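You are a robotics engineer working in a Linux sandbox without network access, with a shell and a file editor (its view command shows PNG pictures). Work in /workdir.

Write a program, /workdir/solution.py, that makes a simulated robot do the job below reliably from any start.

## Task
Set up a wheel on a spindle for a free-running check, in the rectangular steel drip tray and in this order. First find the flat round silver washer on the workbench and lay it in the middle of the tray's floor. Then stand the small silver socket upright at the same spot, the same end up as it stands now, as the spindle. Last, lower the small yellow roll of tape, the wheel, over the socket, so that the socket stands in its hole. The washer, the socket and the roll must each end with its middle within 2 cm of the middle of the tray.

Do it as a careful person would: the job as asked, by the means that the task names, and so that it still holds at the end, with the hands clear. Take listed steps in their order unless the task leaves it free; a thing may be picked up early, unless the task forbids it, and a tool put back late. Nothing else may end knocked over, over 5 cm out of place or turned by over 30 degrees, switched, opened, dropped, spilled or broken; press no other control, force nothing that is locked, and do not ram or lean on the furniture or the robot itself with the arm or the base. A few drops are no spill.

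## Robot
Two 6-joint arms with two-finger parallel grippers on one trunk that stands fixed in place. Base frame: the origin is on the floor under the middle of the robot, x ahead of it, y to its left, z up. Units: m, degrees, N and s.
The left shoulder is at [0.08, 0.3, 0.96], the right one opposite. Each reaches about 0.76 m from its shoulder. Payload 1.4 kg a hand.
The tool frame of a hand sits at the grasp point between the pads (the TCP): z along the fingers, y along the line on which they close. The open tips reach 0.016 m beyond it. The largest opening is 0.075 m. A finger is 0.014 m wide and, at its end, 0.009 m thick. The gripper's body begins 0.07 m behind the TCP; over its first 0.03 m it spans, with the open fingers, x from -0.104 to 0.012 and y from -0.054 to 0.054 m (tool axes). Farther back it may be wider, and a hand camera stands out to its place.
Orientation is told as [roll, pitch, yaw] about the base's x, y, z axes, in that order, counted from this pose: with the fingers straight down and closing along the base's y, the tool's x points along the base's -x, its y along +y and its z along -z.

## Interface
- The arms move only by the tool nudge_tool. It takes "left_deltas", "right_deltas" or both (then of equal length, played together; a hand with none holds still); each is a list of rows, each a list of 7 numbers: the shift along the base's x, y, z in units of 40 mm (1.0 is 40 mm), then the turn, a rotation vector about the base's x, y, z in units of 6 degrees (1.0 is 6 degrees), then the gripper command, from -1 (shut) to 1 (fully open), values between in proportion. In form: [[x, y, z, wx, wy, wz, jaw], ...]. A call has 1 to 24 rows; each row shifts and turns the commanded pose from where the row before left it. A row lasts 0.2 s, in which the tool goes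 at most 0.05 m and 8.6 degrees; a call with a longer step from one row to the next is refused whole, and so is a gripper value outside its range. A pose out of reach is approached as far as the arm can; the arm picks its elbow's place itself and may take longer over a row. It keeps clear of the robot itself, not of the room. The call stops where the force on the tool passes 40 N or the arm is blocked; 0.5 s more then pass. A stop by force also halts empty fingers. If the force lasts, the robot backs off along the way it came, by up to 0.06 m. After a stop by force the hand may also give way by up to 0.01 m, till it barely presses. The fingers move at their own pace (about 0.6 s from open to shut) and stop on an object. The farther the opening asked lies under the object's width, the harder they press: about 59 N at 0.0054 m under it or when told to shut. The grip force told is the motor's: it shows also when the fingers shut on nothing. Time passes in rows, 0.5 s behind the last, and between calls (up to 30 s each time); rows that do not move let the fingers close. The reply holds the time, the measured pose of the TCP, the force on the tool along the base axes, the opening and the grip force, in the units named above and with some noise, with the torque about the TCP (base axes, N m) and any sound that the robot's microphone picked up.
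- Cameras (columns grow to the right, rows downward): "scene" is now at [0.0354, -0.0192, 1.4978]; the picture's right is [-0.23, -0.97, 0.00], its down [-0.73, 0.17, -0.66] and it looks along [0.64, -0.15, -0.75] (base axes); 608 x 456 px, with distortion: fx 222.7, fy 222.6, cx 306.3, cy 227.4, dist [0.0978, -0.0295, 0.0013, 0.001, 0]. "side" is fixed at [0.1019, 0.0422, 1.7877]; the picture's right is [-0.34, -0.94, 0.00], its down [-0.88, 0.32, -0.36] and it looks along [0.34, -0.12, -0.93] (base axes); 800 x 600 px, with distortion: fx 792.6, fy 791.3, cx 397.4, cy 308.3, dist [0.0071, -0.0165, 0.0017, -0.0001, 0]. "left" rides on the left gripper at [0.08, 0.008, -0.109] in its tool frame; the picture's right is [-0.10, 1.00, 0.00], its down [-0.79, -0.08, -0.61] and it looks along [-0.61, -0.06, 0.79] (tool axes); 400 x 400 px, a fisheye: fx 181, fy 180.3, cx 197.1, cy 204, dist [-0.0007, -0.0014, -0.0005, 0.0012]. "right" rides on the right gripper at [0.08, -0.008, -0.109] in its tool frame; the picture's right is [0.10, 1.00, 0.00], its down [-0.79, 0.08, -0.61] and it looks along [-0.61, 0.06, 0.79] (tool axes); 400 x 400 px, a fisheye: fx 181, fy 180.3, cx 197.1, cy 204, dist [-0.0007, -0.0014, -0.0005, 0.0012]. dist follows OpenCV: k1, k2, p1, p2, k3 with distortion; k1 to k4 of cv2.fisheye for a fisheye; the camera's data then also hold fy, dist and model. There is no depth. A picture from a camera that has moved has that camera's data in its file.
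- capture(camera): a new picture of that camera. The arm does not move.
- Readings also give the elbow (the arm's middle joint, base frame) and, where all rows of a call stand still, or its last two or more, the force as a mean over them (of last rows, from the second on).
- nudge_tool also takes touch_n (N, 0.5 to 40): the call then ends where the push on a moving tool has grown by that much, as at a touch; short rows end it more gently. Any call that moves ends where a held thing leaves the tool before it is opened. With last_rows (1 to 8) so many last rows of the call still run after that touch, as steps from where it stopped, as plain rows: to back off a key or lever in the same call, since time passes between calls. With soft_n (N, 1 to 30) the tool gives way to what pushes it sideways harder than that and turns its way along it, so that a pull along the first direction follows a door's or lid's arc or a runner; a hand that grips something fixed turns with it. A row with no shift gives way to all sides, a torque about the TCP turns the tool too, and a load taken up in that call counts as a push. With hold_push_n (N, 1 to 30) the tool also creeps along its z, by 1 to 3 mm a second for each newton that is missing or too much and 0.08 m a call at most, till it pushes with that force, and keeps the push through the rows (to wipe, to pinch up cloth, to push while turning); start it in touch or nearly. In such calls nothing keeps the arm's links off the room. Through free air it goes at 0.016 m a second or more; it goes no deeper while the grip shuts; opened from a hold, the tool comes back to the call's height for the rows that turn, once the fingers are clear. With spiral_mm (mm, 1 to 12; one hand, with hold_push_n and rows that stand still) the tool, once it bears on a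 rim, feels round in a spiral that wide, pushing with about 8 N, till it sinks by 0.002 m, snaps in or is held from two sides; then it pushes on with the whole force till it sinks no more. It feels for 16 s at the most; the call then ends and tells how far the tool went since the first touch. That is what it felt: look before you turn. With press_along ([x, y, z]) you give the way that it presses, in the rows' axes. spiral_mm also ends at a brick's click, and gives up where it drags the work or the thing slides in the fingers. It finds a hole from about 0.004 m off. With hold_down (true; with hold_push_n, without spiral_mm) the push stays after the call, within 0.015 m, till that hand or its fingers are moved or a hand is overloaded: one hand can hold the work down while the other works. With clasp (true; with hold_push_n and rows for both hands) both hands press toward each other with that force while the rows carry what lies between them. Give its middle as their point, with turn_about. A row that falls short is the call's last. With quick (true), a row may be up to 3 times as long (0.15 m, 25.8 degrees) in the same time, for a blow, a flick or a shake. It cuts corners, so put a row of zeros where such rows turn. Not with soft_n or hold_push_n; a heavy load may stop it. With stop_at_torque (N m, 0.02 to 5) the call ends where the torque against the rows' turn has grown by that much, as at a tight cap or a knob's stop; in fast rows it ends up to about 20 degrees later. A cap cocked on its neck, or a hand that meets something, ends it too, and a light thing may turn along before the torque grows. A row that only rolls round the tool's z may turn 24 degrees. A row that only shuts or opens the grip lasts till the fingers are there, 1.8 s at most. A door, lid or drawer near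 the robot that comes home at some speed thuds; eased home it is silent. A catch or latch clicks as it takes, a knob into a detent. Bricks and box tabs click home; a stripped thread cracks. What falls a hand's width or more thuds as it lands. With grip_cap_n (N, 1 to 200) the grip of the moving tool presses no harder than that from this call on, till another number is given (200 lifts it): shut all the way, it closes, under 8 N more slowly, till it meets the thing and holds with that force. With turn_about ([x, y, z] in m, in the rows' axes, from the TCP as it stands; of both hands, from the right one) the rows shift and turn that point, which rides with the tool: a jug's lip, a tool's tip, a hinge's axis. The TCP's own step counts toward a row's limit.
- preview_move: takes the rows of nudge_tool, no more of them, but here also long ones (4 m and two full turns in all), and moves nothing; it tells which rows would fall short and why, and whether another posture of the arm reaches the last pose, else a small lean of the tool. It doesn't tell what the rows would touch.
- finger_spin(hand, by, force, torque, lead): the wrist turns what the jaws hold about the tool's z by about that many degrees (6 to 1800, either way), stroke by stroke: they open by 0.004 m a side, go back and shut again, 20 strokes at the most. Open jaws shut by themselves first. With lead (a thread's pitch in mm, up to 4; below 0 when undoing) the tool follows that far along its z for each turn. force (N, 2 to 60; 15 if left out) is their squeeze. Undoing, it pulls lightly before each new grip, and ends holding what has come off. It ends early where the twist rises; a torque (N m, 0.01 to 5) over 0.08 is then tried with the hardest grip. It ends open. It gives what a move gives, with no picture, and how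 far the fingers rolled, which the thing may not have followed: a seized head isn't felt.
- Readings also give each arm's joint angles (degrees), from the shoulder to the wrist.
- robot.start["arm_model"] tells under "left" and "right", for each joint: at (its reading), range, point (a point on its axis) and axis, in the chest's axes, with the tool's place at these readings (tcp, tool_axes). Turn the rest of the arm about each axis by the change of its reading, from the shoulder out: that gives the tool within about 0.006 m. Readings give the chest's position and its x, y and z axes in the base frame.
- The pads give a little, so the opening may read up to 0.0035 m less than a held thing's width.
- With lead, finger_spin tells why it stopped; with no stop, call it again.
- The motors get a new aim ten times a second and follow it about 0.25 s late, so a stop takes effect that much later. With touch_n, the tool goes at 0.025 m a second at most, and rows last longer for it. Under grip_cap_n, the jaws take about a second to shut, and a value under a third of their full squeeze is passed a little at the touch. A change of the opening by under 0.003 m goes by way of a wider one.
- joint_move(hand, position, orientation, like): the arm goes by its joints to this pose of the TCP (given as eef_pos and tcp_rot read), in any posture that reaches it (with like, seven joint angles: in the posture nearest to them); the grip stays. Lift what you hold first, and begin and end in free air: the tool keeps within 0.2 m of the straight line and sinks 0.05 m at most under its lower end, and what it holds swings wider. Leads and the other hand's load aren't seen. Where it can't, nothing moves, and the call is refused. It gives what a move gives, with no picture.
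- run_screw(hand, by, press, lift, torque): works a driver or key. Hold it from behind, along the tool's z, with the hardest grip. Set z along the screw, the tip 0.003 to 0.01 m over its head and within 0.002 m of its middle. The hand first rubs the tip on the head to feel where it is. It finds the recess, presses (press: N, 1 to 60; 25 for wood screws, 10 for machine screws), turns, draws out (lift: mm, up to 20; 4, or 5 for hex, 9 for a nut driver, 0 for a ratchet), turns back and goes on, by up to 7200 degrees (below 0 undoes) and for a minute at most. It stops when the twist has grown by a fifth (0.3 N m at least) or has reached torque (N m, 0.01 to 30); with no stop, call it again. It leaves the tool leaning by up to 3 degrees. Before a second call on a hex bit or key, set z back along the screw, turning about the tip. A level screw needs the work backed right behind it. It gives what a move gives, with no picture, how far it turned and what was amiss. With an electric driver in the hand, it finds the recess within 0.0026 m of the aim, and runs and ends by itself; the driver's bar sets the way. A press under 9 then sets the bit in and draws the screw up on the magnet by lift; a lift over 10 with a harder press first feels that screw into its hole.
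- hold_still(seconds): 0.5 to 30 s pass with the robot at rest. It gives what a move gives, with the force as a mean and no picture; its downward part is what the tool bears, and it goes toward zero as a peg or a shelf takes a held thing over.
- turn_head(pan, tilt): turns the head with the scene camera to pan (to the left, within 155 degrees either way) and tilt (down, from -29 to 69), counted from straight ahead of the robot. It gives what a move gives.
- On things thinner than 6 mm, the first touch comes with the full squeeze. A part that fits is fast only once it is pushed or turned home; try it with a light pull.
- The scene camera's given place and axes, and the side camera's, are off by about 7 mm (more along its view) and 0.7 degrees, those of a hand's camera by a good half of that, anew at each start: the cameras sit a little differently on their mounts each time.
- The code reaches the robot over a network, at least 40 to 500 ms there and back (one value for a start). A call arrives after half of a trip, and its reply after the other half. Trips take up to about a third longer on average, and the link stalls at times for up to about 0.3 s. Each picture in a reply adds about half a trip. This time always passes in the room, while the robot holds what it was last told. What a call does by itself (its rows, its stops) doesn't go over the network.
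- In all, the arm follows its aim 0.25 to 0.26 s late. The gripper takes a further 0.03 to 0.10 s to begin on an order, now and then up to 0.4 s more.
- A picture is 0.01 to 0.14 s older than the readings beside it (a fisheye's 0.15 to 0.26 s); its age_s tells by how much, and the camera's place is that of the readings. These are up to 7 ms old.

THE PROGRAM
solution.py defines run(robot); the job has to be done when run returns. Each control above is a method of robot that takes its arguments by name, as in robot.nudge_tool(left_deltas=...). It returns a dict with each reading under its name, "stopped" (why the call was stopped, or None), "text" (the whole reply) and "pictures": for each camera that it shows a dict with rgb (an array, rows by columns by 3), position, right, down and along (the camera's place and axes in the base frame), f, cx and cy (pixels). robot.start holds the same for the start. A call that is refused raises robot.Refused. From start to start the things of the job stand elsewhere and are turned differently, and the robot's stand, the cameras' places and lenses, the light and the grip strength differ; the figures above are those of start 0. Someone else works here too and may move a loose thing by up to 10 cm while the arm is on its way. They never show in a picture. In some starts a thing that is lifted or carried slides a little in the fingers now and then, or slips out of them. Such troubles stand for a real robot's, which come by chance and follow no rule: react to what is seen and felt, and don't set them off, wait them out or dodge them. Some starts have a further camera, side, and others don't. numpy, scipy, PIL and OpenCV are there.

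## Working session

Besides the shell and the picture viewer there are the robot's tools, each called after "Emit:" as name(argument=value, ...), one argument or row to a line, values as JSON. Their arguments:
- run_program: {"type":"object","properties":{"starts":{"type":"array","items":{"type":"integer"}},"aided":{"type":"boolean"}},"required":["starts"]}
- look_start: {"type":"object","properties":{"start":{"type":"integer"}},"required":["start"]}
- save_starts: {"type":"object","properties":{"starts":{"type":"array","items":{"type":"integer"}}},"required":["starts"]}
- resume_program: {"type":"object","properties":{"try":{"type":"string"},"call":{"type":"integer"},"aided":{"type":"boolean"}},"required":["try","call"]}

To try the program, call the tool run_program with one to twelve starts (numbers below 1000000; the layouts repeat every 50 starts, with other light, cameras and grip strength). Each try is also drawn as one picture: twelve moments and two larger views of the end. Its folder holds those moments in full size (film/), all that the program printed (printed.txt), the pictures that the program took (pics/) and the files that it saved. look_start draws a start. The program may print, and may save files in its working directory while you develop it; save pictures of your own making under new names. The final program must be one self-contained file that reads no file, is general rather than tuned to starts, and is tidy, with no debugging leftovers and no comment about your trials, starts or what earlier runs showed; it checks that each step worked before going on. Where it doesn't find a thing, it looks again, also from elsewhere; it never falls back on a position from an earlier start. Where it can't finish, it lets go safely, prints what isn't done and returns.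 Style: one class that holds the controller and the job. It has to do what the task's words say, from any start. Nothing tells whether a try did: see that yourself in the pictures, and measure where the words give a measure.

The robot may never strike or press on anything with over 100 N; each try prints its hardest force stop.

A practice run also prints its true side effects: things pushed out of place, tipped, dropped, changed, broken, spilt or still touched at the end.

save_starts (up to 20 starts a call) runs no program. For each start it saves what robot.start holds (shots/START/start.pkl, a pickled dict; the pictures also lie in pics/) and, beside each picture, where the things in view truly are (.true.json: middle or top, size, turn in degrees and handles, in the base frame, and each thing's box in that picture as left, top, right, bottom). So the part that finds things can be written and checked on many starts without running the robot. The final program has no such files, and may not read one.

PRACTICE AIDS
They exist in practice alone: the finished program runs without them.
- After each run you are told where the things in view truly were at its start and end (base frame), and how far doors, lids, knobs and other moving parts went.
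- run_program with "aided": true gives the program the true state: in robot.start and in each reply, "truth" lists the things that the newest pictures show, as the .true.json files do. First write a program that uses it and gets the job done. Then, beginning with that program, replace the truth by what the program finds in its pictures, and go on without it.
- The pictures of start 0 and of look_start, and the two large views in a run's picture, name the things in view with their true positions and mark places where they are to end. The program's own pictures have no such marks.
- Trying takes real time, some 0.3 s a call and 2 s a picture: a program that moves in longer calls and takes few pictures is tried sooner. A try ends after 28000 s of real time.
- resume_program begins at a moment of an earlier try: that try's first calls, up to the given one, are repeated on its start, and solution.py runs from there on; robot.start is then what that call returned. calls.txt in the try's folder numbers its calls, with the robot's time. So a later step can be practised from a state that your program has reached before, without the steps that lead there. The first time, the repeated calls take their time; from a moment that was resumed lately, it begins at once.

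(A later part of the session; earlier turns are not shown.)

```bash
cd /workdir && ls && wc -l s_geo.py s_vis.py s_job.py dbg.py && cat s_job.py
```

```text
bl.py
bm.py
bn.pkl
bn.py
can.py
cd0.log
cd0.pkl
cd1.log
cd1.pkl
cd1.py
cd2.py
cd3.py
cd4.py
cdf.pkl
cm.py
dbg.py
ev.py
ev0.pkl
ev1.pkl
ev2.py
ew.py
ew2.py
ex.py
fe.py
fe0.pkl
fe1.pkl
ff.py
fg.pkl
fg.py
fo.py
fp.py
fp0.pkl
fp1.pkl
fq.py
fr.py
fr2.py
fv.py
geo.py
hd.py
hv.py
jm.pkl
jm.py
jm2.py
kin.py
ks.py
le.py
lf.py
lg.sh
lg2.py
lg3.py
lg4.py
lib.py
ln.py
ly.py
mk.sh
mont.py
old
ov.py
p1.py
p2.py
p3.py
p4.py
pics
pj.py
pl.py
q1.py
q2.py
q3.pkl
q3.py
q4.py
rg.py
rm.py
rp.py
rs.py
rt.py
rt2.py
rt_jobs.pkl
runs
s73.py
s_geo.py
s_job.py
s_vis.py
sc.py
sd.pkl
sd.py
sd2.py
sdE.pkl
se.py
se2.py
se_cache.pkl
se_data.pkl
shots
sk.py
sm.py
sol.py
solution.py
start0
summ.py
sv.py
t5.py
t6.py
t7.py
t8.py
t9.py
tf.py
v
x_drop.py
x_drop1.py
x_drop2.py
x_drop3.py
x_lay.py
x_top.py
x_up.py
x_wash.py
zz.py
  185 s_geo.py
  405 s_vis.py
  719 s_job.py
   87 dbg.py
 1396 total


# ---------------------------------------------------------------- the controller and the job

class WheelJob:
    """Works in rounds, each of which picks or puts one part. A setback ends its round with a RuntimeError."""

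    ROUNDS = 60
    RELAY_COST = 7.0

    def __init__(self, robot):
        self.robot = robot
        self.readings = robot.start
        self.arms = {hand: self.new_arm(hand) for hand in SHOULDERS}
        self.tray = self.bench = self.room = self.held = None
        self.parts, self.last_seen, self.set_down = {}, {}, set()
        self.ruled_out, self.searched = ({name: [] for name in PARTS} for _ in range(2))
        self.tried_axes = []
        self.survey_due = True
        self.surveys = 0

    def new_arm(self, hand):
        """What is known of an arm: its camera's mount, the errors of its readings and the play left in its joints."""
        tcp, axes = self.reading(hand)
        view = make_view(self.robot.start["pictures"][hand])
        return SimpleNamespace(lens=(view["position"] - tcp) @ axes, lens_axes=view["axes"] @ axes, lens_support=0.0,
                               bias=np.zeros(3), twist=np.eye(3), corrections=[], slack=np.zeros(6),
                               opening=FULL_OPENING, parked=False)

    def forget_corrections(self, hand):
        arm = self.arms[hand]
        arm.bias, arm.twist, arm.corrections = np.zeros(3), np.eye(3), []

    # ---- moving

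    def reading(self, hand):
        turned = Rotation.from_euler("xyz", self.readings[f"{hand}_tcp_rot"], degrees=True)
        return np.array(self.readings[f"{hand}_eef_pos"]), turned.as_matrix() @ FINGERS_DOWN

    def pose(self, hand):
        tcp, axes = self.reading(hand)
        return tcp + self.arms[hand].bias, axes @ self.arms[hand].twist

    def width(self, hand):
        return self.readings[f"{hand}_grip_width"]

    def play(self, hand, rows, **options):
        """Run rows of shift and turn."""
        arm = self.arms[hand]
        arm.parked = False
        jaw = 2 * arm.opening / FULL_OPENING - 1
        deltas = [[*(row[:3] / 0.04).tolist(), *(np.degrees(row[3:]) / 6).tolist(), jaw] for row in rows]
        for first in range(0, len(deltas), 24):
            self.readings = self.robot.nudge_tool(**{f"{hand}_deltas": deltas[first:first + 24]}, **options)
            if self.readings["stopped"]:
                arm.slack = np.zeros(6)
                if not self.held or self.holding():
                    self.forget_corrections(hand)
                raise RuntimeError(f"the {hand} arm {self.readings['stopped']}")

    def set_opening(self, hand, opening, squeeze=200):
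        self.arms[hand].opening = opening
        self.play(hand, [np.zeros(6)], grip_cap_n=squeeze)

    def within_reach(self, hand, target, axes):
        """The pose, drawn toward the shoulder and leant forward as far as the arm's length and the wrist's bend require."""
        arm, outward = self.arms[hand], unit((target - SHOULDERS[hand]) * [1, 1, 0])
        for _ in range(6):
            angles, stretch = arm_joints(hand, target - arm.bias, axes @ arm.twist.T)
            target = target - max(stretch - LONGEST_STRETCH, 0) * outward
            axes = turn(0.5 * max(angles[3] - JOINT_LIMITS[0], 0) * np.cross(outward, UP)) @ axes
        return target, axes

    def step(self, hand, target, axes):
        """One straight move. Its first row takes up the joints' friction, so that the others take effect in full."""
        arm, (tcp, now) = self.arms[hand], self.reading(hand)
        target, axes = self.within_reach(hand, target, axes)
        change = np.r_[target - arm.bias - tcp, rotvec_of(axes @ arm.twist.T @ now.T)]
        trials = np.vstack([np.zeros(6), change, 1e-4 * np.eye(6)])
        angles = arm_joints(hand, tcp + trials[:, :3], turn(trials[:, 3:]) @ now)[0]
        wanted, jacobian = angles[1] - angles[0], (angles[2:] - angles[0]).T / 1e-4
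        take_up = np.tanh(np.abs(wanted) / 0.003) * (np.sign(wanted) * JOINT_FRICTION - arm.slack)
        lead = np.linalg.lstsq(jacobian, take_up, rcond=1e-3)[0].clip(-0.025, 0.025)
        count = int(max(np.linalg.norm(change[:3]) / 0.03, np.linalg.norm(change[3:]) / 0.12)) + 1
        self.play(hand, [lead, *[change / count] * count, np.zeros(6)])
        made = arm_joints(hand, *self.reading(hand))[0] - angles[0]
        arm.slack = np.clip(arm.slack + take_up + wanted - made, -JOINT_FRICTION, JOINT_FRICTION)

    def move(self, hand, target, axes, within=0.002):
        """Move through free air, and correct until the pose is reached."""
        target, axes = self.within_reach(hand, target, axes)
        pressed = 0.0
        for _ in range(5):
            tcp, now = self.pose(hand)
            if np.linalg.norm((target - tcp) * [1, 1, 0.4]) < within and np.linalg.norm(rotvec_of(axes @ now.T)) < 6 * within:
                return
            self.step(hand, target, axes)
            pressed = hold_up(pressed, target - tcp, self.pose(hand)[0] - tcp)
            if pressed > 0.022:
                self.forget_corrections(hand)
                raise RuntimeError(f"the {hand} hand did not get where it was sent")

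    def sink(self, hand, target, axes, beyond):
        """Go down in short steps, to `beyond` under the target at most. Returns whether something holds the hand up."""
        press, pressed = np.r_[-UP - creep(axes), 0, 0, 0], 0.0
        while True:
            tcp = self.pose(hand)[0]
            height = tcp[2] - target[2]
            if pressed > (0.007 if height < 0.004 else 0.011):
                self.play(hand, [(0.003 - pressed) * press])
                return True
            if height + beyond < 0.001:
                return False
            stride = min(np.clip(height / 2, 0.003, 0.009), max(height + beyond, 0.002))
            if pressed:
                self.play(hand, [stride * press, np.zeros(6)])
            else:
                self.step(hand, target + (height - stride) * UP, axes)
            pressed = hold_up(pressed, -stride * UP, self.pose(hand)[0] - tcp)

    def lift(self, hand, height):
        tcp, axes = self.pose(hand)
        self.step(hand, tcp + height * UP, axes)

    def rise(self, hand):
        """Go straight up until the fingers, and what they hold, are well over the tray's rim."""
        height = BENCH_Z + HOVER + 0.023 - self.pose(hand)[0][2]
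        if height > 0.012:
            self.lift(hand, height)

    def park(self, hand):
        """Swing an arm out to the side, clear of the work and of the head's view."""
        if not self.arms[hand].parked:
            self.rise(hand)
            heading = np.sign(SHOULDERS[hand][1]) * 0.95
            self.step(hand, SHOULDERS[hand] + yaw_matrix(heading) @ [0.33, 0, 0.03], tool_axes(heading, 0.35))
            self.arms[hand].parked = True

    def travel(self, hand, target, axes):
        """Go to a pose high over the work, with the correction that was found in the likest posture."""
        for other in SHOULDERS:
            if other != hand:
                self.park(other)
        self.rise(hand)
        arm, joints = self.arms[hand], arm_joints(hand, target, axes)[0]
        if arm.corrections:
            _, arm.bias, arm.twist = min(arm.corrections, key=lambda correction: swing(correction[0], joints))
        if np.linalg.norm(rotvec_of(axes @ self.pose(hand)[1].T)) > 2:  # the wrist cannot turn by way of the back
            self.step(hand, target, tool_axes(bearing(target - SHOULDERS[hand]), 0.35))
        self.move(hand, target, axes, 0.005)

    # ---- the lie of the land

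    def wall_distance(self, points):
        """Level distance to the tray's wall, negative inside."""
        over = np.abs((points - self.tray.centre) @ self.tray.rotation)[..., :2] - TRAY_HALF
        return np.linalg.norm(np.maximum(over, 0), axis=-1) + np.minimum(over.max(-1), 0)

    def wall_hides(self, eye, points, margin=0.005):
        """Whether the tray's wall stands between an eye and these points, or nearly so."""
        below_rim = np.clip((BENCH_Z + TRAY_HEIGHT - points[..., 2:]) / np.maximum((eye - points)[..., 2:], 1e-3), 0, 1)
        distances = [self.wall_distance(points + share * below_rim * (eye - points)) for share in (0.25, 0.5, 0.75, 1)]
        return (np.array(distances) * np.sign(self.wall_distance(points))).min(0) < margin

    def on_ground(self, points):
        return points * [1, 1, 0] + (BENCH_Z + TRAY_FLOOR * (self.wall_distance(points) < 0))[..., None] * UP

    def resting(self, name, points, up):
        """Where a part's middle is when it rests at these points."""
        height = np.full(np.shape(points)[:-1], half_height(name, up))
        if name == "socket" and "washer" in self.parts:
            height += PARTS["washer"].height * (level_distance(points, self.parts["washer"].middle) < PARTS["washer"].radius)
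        return self.on_ground(points) + height[..., None] * UP

    def possible(self, name, points, chances=1):
        """Those of the points where a part may yet be found, if each place gets so many chances."""
        walls = self.wall_distance(points)
        on_bench = map_value(distance_to(self.bench), points) < PARTS[name].radius + 0.025
        points = points[(np.abs(walls) > 0.006) & (on_bench | (walls < 0.08))]
        for other, part in self.parts.items():
            if other != name and self.wall_distance(part.middle) > 0:
                points = points[level_distance(points, part.middle) > PARTS[other].radius + 0.006]
        failures = (level_distance(points[:, None], np.reshape(self.ruled_out[name], (-1, 3))) < 0.02).sum(1)
        return points[failures < chances]

    def goal(self, name):
        """Where a part belongs: on the last part stacked in the tray, a little toward the tray's middle."""
        below = [self.parts[other].middle for other in earlier_parts(name) if self.in_place(other)]
        away = (below[-1] - self.tray.centre) * [1, 1, 0] if below else np.zeros(3)
        return self.resting(name, self.tray.centre + away - unit(away) * min(np.linalg.norm(away) / 3, 0.003), UP)

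    def in_place(self, name):
        """Whether a part has been seen where it belongs, after a hand set it down. One that fell there does not count."""
        part = self.parts.get(name)
        if part is None or not part.sure or is_lying(part.up) or name not in self.set_down:
            return False
        goal = self.goal(name)
        return (level_distance(part.middle, goal) < PARTS[name].leeway and level_distance(part.middle, self.tray.centre) < 0.018
                and part.middle[2] < goal[2] + 0.008)

    # ---- looking with the head

    def survey(self):
        """Find the tray, the bare bench and the missing parts with the scene camera, each time from another head pose."""
        for hand in SHOULDERS:
            self.forget_corrections(hand)
            self.park(hand)
        pan, tilt = HEAD_POSES[self.surveys % len(HEAD_POSES)]
        self.surveys += 1
        self.robot.turn_head(pan=pan, tilt=tilt)
        view = make_view(self.robot.capture(camera="scene")["pictures"]["scene"])
        fit = search_tray(view)
        if fit.support < 0.7:
            raise RuntimeError("the tray is not to be seen")
        rotation = yaw_matrix(bearing(fit.rotation[:, 0]))
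        righted = rotation @ fit.rotation.T
        centre = view["position"] + righted @ (fit.centre - view["position"])
        lift = (BENCH_Z - centre[2]) * UP
        view = dict(view, position=view["position"] + lift, axes=view["axes"] @ righted.T)
        self.move_tray(centre + lift, rotation)
        self.bench = bare_bench(view, self.tray)
        for name in reversed(PARTS):
            if name not in self.parts and not (self.held and self.held.name == name):
                self.guess(name, self.likeliest_place(view, name))
        bodies = [tray_body(self.tray, 0.015)] + [part_body(name, p.middle, p.up, 0.015) for name, p in self.parts.items()]
        self.room = distance_to(clutter(hide(view, bodies), self.bench))
        self.survey_due = False

    def move_tray(self, centre, rotation):
        """Take over the tray's new pose, for the parts in it too."""
        if self.tray:
            if rotation[:, 0] @ self.tray.rotation[:, 0] < 0:
                rotation = rotation * [-1, -1, 1]
            for part in self.parts.values():
                if self.wall_distance(part.middle) < 0:
                    part.middle = centre + rotation @ self.tray.rotation.T @ (part.middle - self.tray.centre)
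        self.tray = SimpleNamespace(centre=centre, rotation=rotation)

    def guess(self, name, point):
        if point is not None:
            self.parts[name] = SimpleNamespace(middle=self.resting(name, point, UP), up=UP, sure=False,
                                               sighted=None, top_hints=np.zeros(3))

    def rule_out(self, name):
        self.ruled_out[name].append(self.parts.pop(name).middle)
        self.tried_axes = []

    def likeliest_place(self, view, name):
        """The place on the bare bench or in the tray that looks most like the part, or None."""
        places = grid(np.arange(0.28, 0.86, 0.003), np.arange(-0.65, 0.65, 0.003), [BENCH_Z])
        places = self.on_ground(self.possible(name, places))
        scores = shade_scores(hide(view, tray_walls(self.tray)), name, places)
        best = best_apart(scores, places, 8, 0.03)
        bare = [map_value(self.bench, places[i] + ring(PARTS[name].radius + 0.035, 0, 16)).mean() for i in best]
        merits = scores[best] + 0.3 * np.maximum(bare, 0.5 * (self.wall_distance(places[best]) < 0.08))
        if name in self.last_seen:
            merits -= 0.5 * level_distance(places[best], self.last_seen[name])
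        return places[best[merits.argmax()]] if merits.max() > 0.8 else None

    # ---- looking with a hand

    def hand_view(self, hand, view):
        """The picture as taken from the hand's corrected pose, without the hand itself."""
        arm, (tcp, axes) = self.arms[hand], self.pose(hand)
        view = dict(view, position=tcp + axes @ arm.lens, axes=arm.lens_axes @ axes.T)
        return hide(view, hand_bodies(tcp, axes, self.width(hand)))
< truncated lines 388-560 >
...idth(self.held.hand) > self.arms[self.held.hand].opening + 0.003

    def check_hold(self, view):
        """Make sure that the part is still in the fingers. The roll has to pass over the socket, so see how it sits there."""
        held, (tcp, axes) = self.held, self.pose(self.held.hand)
        if not self.holding():
            raise RuntimeError(f"the {held.name} is not in the fingers")
        gripped = tcp + axes @ held.gripped
        if held.name == "tape" and not self.wall_hides(view["position"], gripped - PARTS["tape"].height / 4 * UP):
            slides = np.arange(-0.018, 0.0181, 0.002)
            fit = fit_part(view, held.name, gripped + grid(slides, [0], slides) @ axes.T, [axes @ held.up])
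            if fit.quality > 0.42:
                ray = unit(fit.centre - view["position"])
                doubt = 0.002 + np.linalg.norm(np.cross(fit.centre - gripped, ray))
                held.offset = (on_ray(view, fit, [(ray, gripped, doubt)]) - tcp) @ axes * [1, 0, 1]

    # ---- planning

    def pose_costs(self, hand, name, middles, swivels, width):
        """The cost of holding a part at each of these middles, for each lean and each swivel off the line from the shoulder.

        It grows near obstacles, near the end of the arm's reach, near what has been tried in vain and where
        the hand's camera would not see the place.
        """
        axes = tool_axes(bearing(middles - SHOULDERS[hand])[:, None, None] + swivels + 0 * LEANS[:, None], LEANS[:, None])
        tcp = grip_position(name, middles[:, None, None], axes)
        balls = hand_balls(width + PARTS[name].spare)
        points = tcp[..., None, :] + balls[:, :3] @ np.swapaxes(axes, -1, -2)
        heights = points[..., 2] - BENCH_Z
        walls = self.wall_distance(points) * np.sign(self.wall_distance(middles))[:, None, None, None]
        walls[..., :-len(CAMERA_BALLS)] = np.maximum(walls[..., :-len(CAMERA_BALLS)], 0)  # only the camera can hang over a wall
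        gaps = np.hypot(walls, np.maximum(heights - TRAY_HEIGHT, 0))
        gaps[..., -1] = np.minimum(gaps[..., -1], heights[..., -1] + 0.008)
        for other, part in self.parts.items():
            if other not in (name, "washer"):
                beside = np.maximum(level_distance(points, part.middle) - PARTS[other].radius, 0)
                gaps = np.minimum(gaps, np.hypot(beside, np.maximum(heights - PARTS[other].height, 0)))
        gap = (gaps - balls[:, 3]).min(-1)
        room = (np.hypot(map_value(self.room, points), np.maximum(heights - CLUTTER_HEIGHT, 0)) - balls[:, 3]).min(-1)
        arm = self.arms[hand]
        angles, stretch = arm_joints(hand, tcp + 0.03 * UP - arm.bias, axes @ arm.twist.T)
        hidden = self.wall_hides(tcp + axes @ arm.lens + HOVER * UP, middles[:, None, None])
        costs = ((np.maximum(0.025 - gap, 0) / 0.007) ** 2 + (np.clip(0.04 - room, 0, 0.05) / 0.025) ** 2
                 + (np.maximum(stretch - 0.457, 0) / 0.02) ** 2 + (np.maximum(stretch - LONGEST_STRETCH, 0) / 0.002) ** 2
                 + (swivels / 0.7) ** 2 + ((LEANS[:, None] - 0.38) / 0.35) ** 2 + 8 * hidden
                 + sum(3 * ((axes * tried).sum((-2, -1)) > 2.95) for tried in self.tried_axes))
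        costs[(gap < 0.002) | (stretch > LONGEST_STRETCH + 0.02) | (np.abs(angles[..., 3:]) > JOINT_LIMITS).any(-1)] = np.inf
        return costs

    def grips(self, name):
        """The ways to take a part, each with its cost and the part's `up` in the tool frame."""
        if self.held:
            yield SimpleNamespace(cost=0.0, hand=self.held.hand, axes=None, up=self.held.up)
            return
        part = self.parts[name]
        for hand, shoulder in SHOULDERS.items():
            outward = bearing(part.middle - shoulder)
            square_to_part = bearing(ring(1, 0, 4, -45, 315) @ yaw_matrix(outward - bearing(part.up)))
            for swivels in square_to_part[:, None] if is_lying(part.up) else [SWIVELS]:
                width = span(name, part.up @ yaw_matrix(outward + swivels[0]))
                for lean, costs in zip(LEANS, self.pose_costs(hand, name, part.middle[None], swivels, width)[0]):
                    axes = tool_axes(outward + swivels[costs.argmin()], lean)
                    yield SimpleNamespace(cost=costs.min(), hand=hand, axes=axes, up=part.up @ axes)

    def free_places(self, name):
        """Places on the bare bench where a part may be set down for a while."""
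        places = grid(np.arange(0.3, 0.7, 0.03), np.arange(-0.45, 0.45, 0.03), [BENCH_Z])
        places = places[map_value(distance_to(~self.bench), places) > PARTS[name].radius + 0.02]
        for other, part in self.parts.items():
            if other != name:
                places = places[level_distance(places, part.middle) > 0.08]
        return self.resting(name, places, UP)

    def route(self, name, into_tray):
        """How to take a part and where to put it.

        It goes straight into the tray if that is easy, else to a place from which either hand can take it on.
        A lying socket is stood up by leaning the hand, after it has been laid in a direction that allows for that.
        """
        grips = [grip for grip in self.grips(name) if np.isfinite(grip.cost)]
        goal, best = self.goal(name)[None], SimpleNamespace(cost=np.inf)
        for stops in (goal, np.vstack([goal, self.free_places(name)])):
            costs = {hand: self.pose_costs(hand, name, stops, SWIVELS, 2 * PARTS[name].radius) for hand in SHOULDERS}
            by_lean = np.array([each.min(-1) for each in costs.values()])
            onward = np.minimum((by_lean + by_lean[:, :1]).min((0, 2)), 100) + self.RELAY_COST
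            onward[0] = 0 if into_tray else np.inf
            for grip in grips:
                ups = tool_axes(0 * LEANS, LEANS) @ grip.up
                tilts = np.arccos(np.clip(ups[:, 2], -1, 1))
                standing = np.where(tilts < min(4 * PARTS[name].slant, 0.5), (tilts / PARTS[name].slant) ** 2, np.inf)
                after = (standing + onward[:, None])[..., None] + 0 * SWIVELS
                for lean in np.flatnonzero(np.abs(ups[:, 2]) < 0.04):
                    pointing = bearing(yaw_matrix(SWIVELS) @ ups[lean])
                    next_swivels = np.abs(pointing[:, None] - SWIVELS).argmin(1)
                    after[1:, lean] = costs[grip.hand][1:, 0, next_swivels] + (pointing / 0.7) ** 2 + 6 * self.RELAY_COST
                total = grip.cost + costs[grip.hand] + after
                if total.min() < best.cost:
                    stop, lean, swivel = np.unravel_index(total.argmin(), total.shape)
                    heading = bearing(stops[stop] - SHOULDERS[grip.hand]) + SWIVELS[swivel]
                    best = SimpleNamespace(cost=total.min(), hand=grip.hand, pick_axes=grip.axes, into_tray=stop == 0,
                                           place=stops[stop], put_axes=tool_axes(heading, LEANS[lean]))
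            if best.cost < self.RELAY_COST:
                break
        if np.isinf(best.cost):
            if not self.held:
                self.rule_out(name)
            raise RuntimeError(f"there is no way to move the {name} from where it seems to be")
        return best

    # ---- picking and putting

    def pick(self, name, route):
        hand, axes, part = route.hand, route.pick_axes, self.parts[name]
        planned = SimpleNamespace(**vars(part))

        def over(height):
            return grip_position(name, part.middle, axes) + height * UP

        def measure(touching=False):
            if not self.follow(self.look(hand, touching), name):
                raise RuntimeError(f"the {name} is no longer where it was")

        width = span(name, part.up @ axes)
        self.set_opening(hand, width + PARTS[name].spare)
        self.travel(hand, over(HOVER), axes)
        view = self.look(hand)
        if name != "tape" and "tape" in self.parts and level_distance(self.parts["tape"].middle, part.middle) < 0.12:
            self.sight(view, "tape", 0.04)
        if not self.sight(view, name, 0.04) and not (part.sure and self.wall_hides(view["position"], part.middle)):
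            self.tried_axes.append(axes)
            self.searched[name].append((view["position"], part.middle))
            if not part.sure:
                self.rule_out(name)
            part.sure, part.up = False, UP
            raise RuntimeError(f"the {name} is not where it was expected")
        if level_distance(part.middle, planned.middle) > 0.018 or part.up @ planned.up < 0.98 or self.in_place(name) and not planned.sure:
            return
        self.tried_axes.append(axes)
        clear = half_height(name, part.up) - PARTS[name].grip + 0.012
        to_ground = name == "washer" or is_lying(part.up)
        self.move(hand, over(clear + 0.005), axes, 0.003)
        measure()
        for _ in range(4):
            self.move(hand, over(clear), axes)
            touching = self.sink(hand, over(0), axes, 0.012 * to_ground) and to_ground
            measure(touching)
            across, along, height = np.abs((over(0) - self.pose(hand)[0]) @ frame(UP, axes[:, 1]))
            if across < 0.005 and along < PARTS[name].aim and (touching if to_ground else height < 0.005):
                break
            self.lift(hand, clear)
        else:
            raise RuntimeError(f"the fingers did not come down around the {name}")
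        tcp, now = self.pose(hand)
        offset = (self.parts.pop(name).middle - tcp) @ now * [1, 0, 1]
        self.held = SimpleNamespace(name=name, hand=hand, gripped=offset, offset=offset, up=seated(part.up @ now),
                                    top_sureness=part.top_hints @ part.up if is_lying(part.up) else 3.0)
        self.set_down.discard(name)
        self.set_opening(hand, width - 0.011, PARTS[name].squeeze)
        if abs(self.width(hand) + 0.001 - width) > 0.003:
            self.release()
            raise RuntimeError(f"the fingers missed the {name}")
        self.tried_axes, self.ruled_out[name], self.searched[name] = [], [], []
        self.rise(hand)
        self.check_hold(self.look(hand))

    def put(self, route):
        name, hand, axes, place = self.held.name, route.hand, route.put_axes, route.place
        below = earlier_parts(name) if route.into_tray else []

        def over(height):
            return self.resting(name, place, axes @ self.held.up) + height * UP - axes @ self.held.offset

        self.tried_axes.append(axes)
        self.travel(hand, over(HOVER), axes)
        view = self.look(hand)
        self.check_hold(view)
        if route.into_tray:
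            if not view["tray_seen"]:
                self.forget_corrections(hand)
                raise RuntimeError("the tray is not where it was")
            if below:
                self.confirm(view, below[-1])
            place = self.goal(name)
        clear = PARTS["socket"].height + 0.02 if "socket" in below else min(PARTS[name].height + 0.012, 0.026)
        self.move(hand, over(clear), axes, 0.003)
        self.check_hold(self.look(hand))
        self.move(hand, over(clear), axes)
        if name == "washer":
            self.sink(hand, over(0.001), axes, 0)
        elif not self.sink(hand, over(0) - 0.004 * creep(axes), axes, 0.014):
            raise RuntimeError(f"the {name} did not meet the ground")
        miss = self.held_pose()[0] - self.resting(name, place, axes @ self.held.up)
        if miss[2] > 0.024:
            raise RuntimeError(f"the {name} came down on something else")
        if route.into_tray and np.hypot(*miss[:2]) > 0.007:
            raise RuntimeError(f"the {name} came down off its place")
        self.tried_axes = []
        self.set_down.add(name)
        view = self.release()
        if "socket" in below:
            socket = self.parts["socket"]
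            socket.sure = self.find(view, "socket", disc(socket.middle, 0.01), [UPRIGHT]).quality > 0.15

    def release(self):
        """Open the fingers, lift them and see where the part is. Returns that view."""
        name, hand, width = self.held.name, self.held.hand, span(self.held.name, self.held.up)
        middle, up = self.held_pose()
        self.guess(name, middle)
        self.last_seen[name] = middle
        self.parts[name].top_hints = up * self.held.top_sureness * self.holding()
        self.held = None
        self.set_opening(hand, width + PARTS[name].spare)
        self.rise(hand)
        view = self.look(hand)
        self.sight(view, name, 0.015)
        return view

    # ---- the job

    def next_part(self):
        """The part to move now, and whether it is due in the tray. Later parts that are in the way go first."""
        due = next(name for name in PARTS if not self.in_place(name))
        in_the_way = [name for name in PARTS if due in earlier_parts(name) and name in self.parts
                      and level_distance(self.parts[name].middle, self.tray.centre) < PARTS[name].radius + 0.04]
        name = self.held.name if self.held else in_the_way[-1] if in_the_way else due
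        return name, name == due and not in_the_way

    def work(self):
        """One round."""
        if self.held and not self.holding():
            self.release()
        if self.survey_due:
            return self.survey()
        name, into_tray = self.next_part()
        if name in self.parts and len(self.tried_axes) > 5:
            self.rule_out(name)
        if not self.held and name not in self.parts:
            self.survey()
            if name not in self.parts:
                return self.search(name)
        route = self.route(name, into_tray)
        if not self.arms[route.hand].corrections:
            self.level(route.hand)
        elif self.held:
            self.put(route)
        else:
            self.pick(name, route)

    def put_aside(self):
        if self.held and self.holding():
            self.put(self.route(self.held.name, False))

    def let_go(self):
        """Lower what is still held until it rests on something, and open the fingers."""
        if self.held:
            tcp, axes = self.pose(self.held.hand)
            self.sink(self.held.hand, self.on_ground(tcp) + 0.02 * UP, axes, 0.014)
            self.release()

    def attempt(self, action, *arguments):
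        try:
            action(*arguments)
        except (RuntimeError, self.robot.Refused) as setback:
            print(f"Setback: {setback}.")
            self.readings = self.robot.hold_still(seconds=1)

    def run(self):
        for _ in range(self.ROUNDS):
            if all(map(self.in_place, PARTS)):
                break
            self.attempt(self.work)
        self.attempt(self.put_aside)
        self.attempt(self.let_go)
        for hand in SHOULDERS:
            self.attempt(self.park, hand)
        left = [name for name in PARTS if not self.in_place(name)]
        print(f"Not done. Not in place: {', '.join(left)}." if left else "The wheel is on its spindle.")


def run(robot):
    WheelJob(robot).run()
```

```bash
cd /workdir && sed -n 268,455p s_job.py
```

```text
    def look(self, hand, touching=False):
        """Take a picture with a hand. The fingers in it place the camera; the tray, and a touch of the ground, place the hand."""
        arm = self.arms[hand]
        picture = make_view(self.robot.capture(camera=hand)["pictures"][hand])
        if arm.lens_support < 0.75 and not self.held:
            fit = fit_fingers(dict(picture, position=arm.lens, axes=arm.lens_axes), self.width(hand))
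            if fit.support > max(arm.lens_support, 0.45):
                arm.lens, arm.lens_support = arm.lens - fit.centre, fit.support
        tray_share = self.correct_by_tray(hand, hide(self.hand_view(hand, picture), self.held_bodies()))
        if touching:
            self.correct_by_touch(hand)
        height_doubt = 0.0004 if touching else 0.001 if tray_share > 0.3 else 0.003 if tray_share else 0.007
        return dict(self.hand_view(hand, picture), hand=hand, doubt=height_doubt, tray_seen=tray_share > 0.3,
                    walls=tray_walls(self.tray) if tray_share else [])

    def correct_by_tray(self, hand, view):
        """Returns how much of the tray the view shows. A fit that lies far too low has taken the floor for the rim."""
        arm, (tcp, axes) = self.arms[hand], self.pose(hand)
        if view["position"][2] < BENCH_Z + TRAY_HEIGHT + 0.025:
            return 0
        joints = arm_joints(hand, *self.reading(hand))[0]
        swung = swing(arm.corrections[-1][0], joints) if arm.corrections else np.inf
        spread = np.minimum(np.array([0.002] * 3 + [0.008] * 3) * (1 + 5 * swung), [0.012, 0.012, 0.008] + [0.06] * 3)
        fit = track_tray(view, self.tray, tcp, spread)
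        if fit.support < (0.65 if fit.shown > 0.3 else 0.77) or fit.shown < 0.15 or fit.change[2] < -0.02:
            return 0
        righted = self.tray.rotation @ fit.rotation.T
        arm.bias = arm.bias + self.tray.centre + righted @ (tcp - fit.centre) - tcp
        arm.twist = self.reading(hand)[1].T @ righted @ axes
        arm.corrections.append((joints, arm.bias, arm.twist))
        return fit.shown

    def correct_by_touch(self, hand):
        tcp, axes = self.pose(hand)
        height = (FINGER_END @ axes[2]).min() + tcp[2] - self.on_ground(tcp)[2]
        if abs(height) > 0.012:
            self.survey_due = True
            raise RuntimeError(f"the {hand} hand met something on its way down")
        self.arms[hand].bias = self.arms[hand].bias - height * UP

    def level(self, hand):
        """Learn how the hand truly lies from a look at the whole tray."""
        toward = self.tray.centre - SHOULDERS[hand]
        heading, reach = bearing(toward), min(np.hypot(*toward[:2]) - 0.03, 0.48)
        for swivel in (0, 0.4, -0.4):
            self.travel(hand, SHOULDERS[hand] + yaw_matrix(heading) @ [reach, 0, 0.01], tool_axes(heading + swivel, 0.42))
            if self.look(hand)["tray_seen"]:
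                return
        self.survey_due = True
        raise RuntimeError("the tray is not where it was")

    def without_others(self, view, name):
        """The view without what is held, what stands before the part, and a silver part that might be mistaken for it."""
        eye, middle = view["position"], self.parts[name].middle
        bodies = self.held_bodies() + (view["walls"] if name == "washer" else [])
        for other, part in self.parts.items():
            in_front = level_distance(part.middle, eye) < level_distance(middle, eye) - 0.02
            if in_front or {name, other} == {"washer", "socket"} and not self.in_place("socket"):
                bodies.append(part_body(other, part.middle, part.up, 0.003))
        return hide(view, bodies)

    def find(self, view, name, points, attitudes):
        """The best fit of a part that rests at one of these points. The first attitude is the likeliest."""
        scales = np.array([1.0] if view["tray_seen"] else [0.84, 0.92, 1, 1.08, 1.16])[:, None, None]

        def fit_for(ups):
            middles = view["position"] + scales * (self.resting(name, points, ups[0]) - view["position"])
            return fit_part(view, name, middles.reshape(-1, 3), ups)

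        return likeliest_fit(map(fit_for, attitudes))

    def locate(self, view, name, fit, planes):
        """Put a part where a fit shows it. It rests on the ground, so what its height is off by is the hand's error."""
        part, arm, axis = self.parts[name], self.arms[view["hand"]], fit.rotation[:, 2]
        part.up = UP
        if is_lying(axis):
            part.top_hints = socket_top(view, fit) + part.top_hints * (level_distance(fit.centre, part.middle) < 0.03)
            part.up = unit(axis * [1, 1, 0]) * np.copysign(1, axis @ part.top_hints)
        rest = self.resting(name, fit.centre, part.up)
        middle = on_ray(view, fit, planes + [(UP, rest, view["doubt"])])
        error = (middle - rest) * UP
        arm.bias, part.middle, part.sighted = arm.bias - error, middle - error, part.sighted - error
        self.last_seen[name] = part.middle

    def sight(self, view, name, within):
        """Look for a part within that distance of where it is expected, and then farther off. Returns whether it is seen."""
        part, view = self.parts[name], self.without_others(view, name)
        near, attitudes = disc(part.middle, within), [UPRIGHT, LEANING, LYING] if name == "socket" else [UPRIGHT]
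        fit = self.find(view, name, near, attitudes)
        if fit.quality < 0.38:
            far = self.possible(name, disc(part.middle, 0.13, 0.002), chances=2)
            wider = self.find(view, name, np.vstack([near, far[map_value(self.room, far) > 0.008]]), attitudes)
            fit = wider if wider.quality > max(fit.quality + 0.12, 0.34) else fit
        expected = within < 0.02 or part.sure and level_distance(fit.centre, part.middle) < 0.008
        if fit.quality < (0.2 if expected else 0.3):
            return False
        part.sighted, part.sure = np.array([view["position"], fit.centre]), True
        self.locate(view, name, fit, [])
        return True

    def follow(self, view, name):
        """Measure a part from nearer by, with the earlier looks to tell how far off it is. Returns whether it is still there."""
        part, view = self.parts[name], self.without_others(view, name)
        hidden = self.wall_hides(view["position"], part.middle - PARTS[name].height / 4 * UP, 0.003)
        sight_axes = frame(unit(view["position"] - part.middle), UP).T
        windows = [grid(across, across, range(-18, 19, 6)) / 1000 for across in (range(-4, 5), range(-11, 12))]
        fit = likeliest_fit(fit_part(view, name, part.middle + shifts @ sight_axes, [part.up]) for shifts in windows)
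        if fit.quality < (0.4 if hidden else 0.22):
            return hidden
        eye, seen = part.sighted
        self.locate(view, name, fit, [(frame(unit(eye - seen), UP)[:, 0], seen, 0.002),
                                      (frame(UP, eye - seen)[:, 0], part.middle, 0.0025)])
        return True

    def confirm(self, view, name):
        """Make sure that a stacked part is still in place. If it seems not to have moved, this look only refines the last."""
        part = self.parts[name]
        before = part.middle
        if self.sight(view, name, 0.015) and level_distance(part.middle, before) < 0.006:
            part.middle = (part.middle + before) / 2
        if not self.in_place(name):
            raise RuntimeError(f"the {name} has left its place")

    def in_view(self, eye, point, places):
        """Which of the places a hand's camera shows well when it is aimed at a point."""
        return (level_distance(places, point + (eye - point) / 4) < 0.1) & ~self.wall_hides(eye, places, 0.011)

    def lookout(self, name):
        """The pose from which a hand sees the most of the places where a lost part is likely and none has looked yet."""
        places, stops = (self.possible(name, self.on_ground(grid(MAP_X[::k], MAP_Y[::k], [0]))) for k in (3, 9))
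        places = places[(map_value(self.room, places) > 0.02) & (np.abs(self.wall_distance(places)) > 0.012)]
        for eye, point in self.searched[name]:
            places = places[~self.in_view(eye, point, places)]
        head = np.array(self.robot.start["pictures"]["scene"]["position"])
        odds = np.exp(-level_distance(places, self.last_seen.get(name, self.tray.centre)) / 0.15)
        odds *= 1 + 6 * self.wall_hides(head, places, 0.02)
        best, swivels = SimpleNamespace(gain=0), SWIVELS[2::3]
        for hand, shoulder in SHOULDERS.items():
            costs = self.pose_costs(hand, name, stops + HOVER * UP, swivels, 2 * PARTS[name].radius)
            for stop, swivel in np.argwhere(costs.min(1) < 8):
                lean = costs[stop, :, swivel].argmin()
                axes = tool_axes(bearing(stops[stop] - shoulder) + swivels[swivel], LEANS[lean])
                tcp = grip_position(name, stops[stop] + HOVER * UP, axes)
                gain = odds @ self.in_view(tcp + axes @ self.arms[hand].lens, stops[stop], places) / (6 + costs[stop, lean, swivel])
                if gain > best.gain:
                    best = SimpleNamespace(gain=gain, hand=hand, tcp=tcp, axes=axes, point=stops[stop])
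        if not best.gain:
            self.ruled_out[name], self.searched[name] = [], []
            raise RuntimeError(f"the {name} is not to be seen")
        return best

    def search(self, name):
        """Look with a hand for a part that the head does not see."""
        lookout = self.lookout(name)
        self.searched[name].append((lookout.tcp + lookout.axes @ self.arms[lookout.hand].lens, lookout.point))
        self.level(lookout.hand)
        self.travel(lookout.hand, lookout.tcp, lookout.axes)
        view = self.look(lookout.hand)
        self.guess(name, lookout.point)
        if not self.sight(view, name, 0.04):
            del self.parts[name]
            raise RuntimeError(f"the {name} has not been found yet")

    def held_pose(self):
        tcp, axes = self.pose(self.held.hand)
        return tcp + axes @ self.held.offset, axes @ self.held.up

    def held_bodies(self):
        return [part_body(self.held.name, *self.held_pose(), 0.003)] if self.held else []

    def holding(self):
        return self.width(self.held.hand) > self.arms[self.held.hand].opening + 0.003

    def check_hold(self, view):
        """Make sure that the part is still in the fingers. The roll has to pass over the socket, so see how it sits there."""
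        held, (tcp, axes) = self.held, self.pose(self.held.hand)
        if not self.holding():
            raise RuntimeError(f"the {held.name} is not in the fingers")
        gripped = tcp + axes @ held.gripped
        if held.name == "tape" and not self.wall_hides(view["position"], gripped - PARTS["tape"].height / 4 * UP):
            slides = np.arange(-0.018, 0.0181, 0.002)
            fit = fit_part(view, held.name, gripped + grid(slides, [0], slides) @ axes.T, [axes @ held.up])
            if fit.quality > 0.42:
                ray = unit(fit.centre - view["position"])
                doubt = 0.002 + np.linalg.norm(np.cross(fit.centre - gripped, ray))
                held.offset = (on_ray(view, fit, [(ray, gripped, doubt)]) - tcp) @ axes * [1, 0, 1]

    # ---- planning
```

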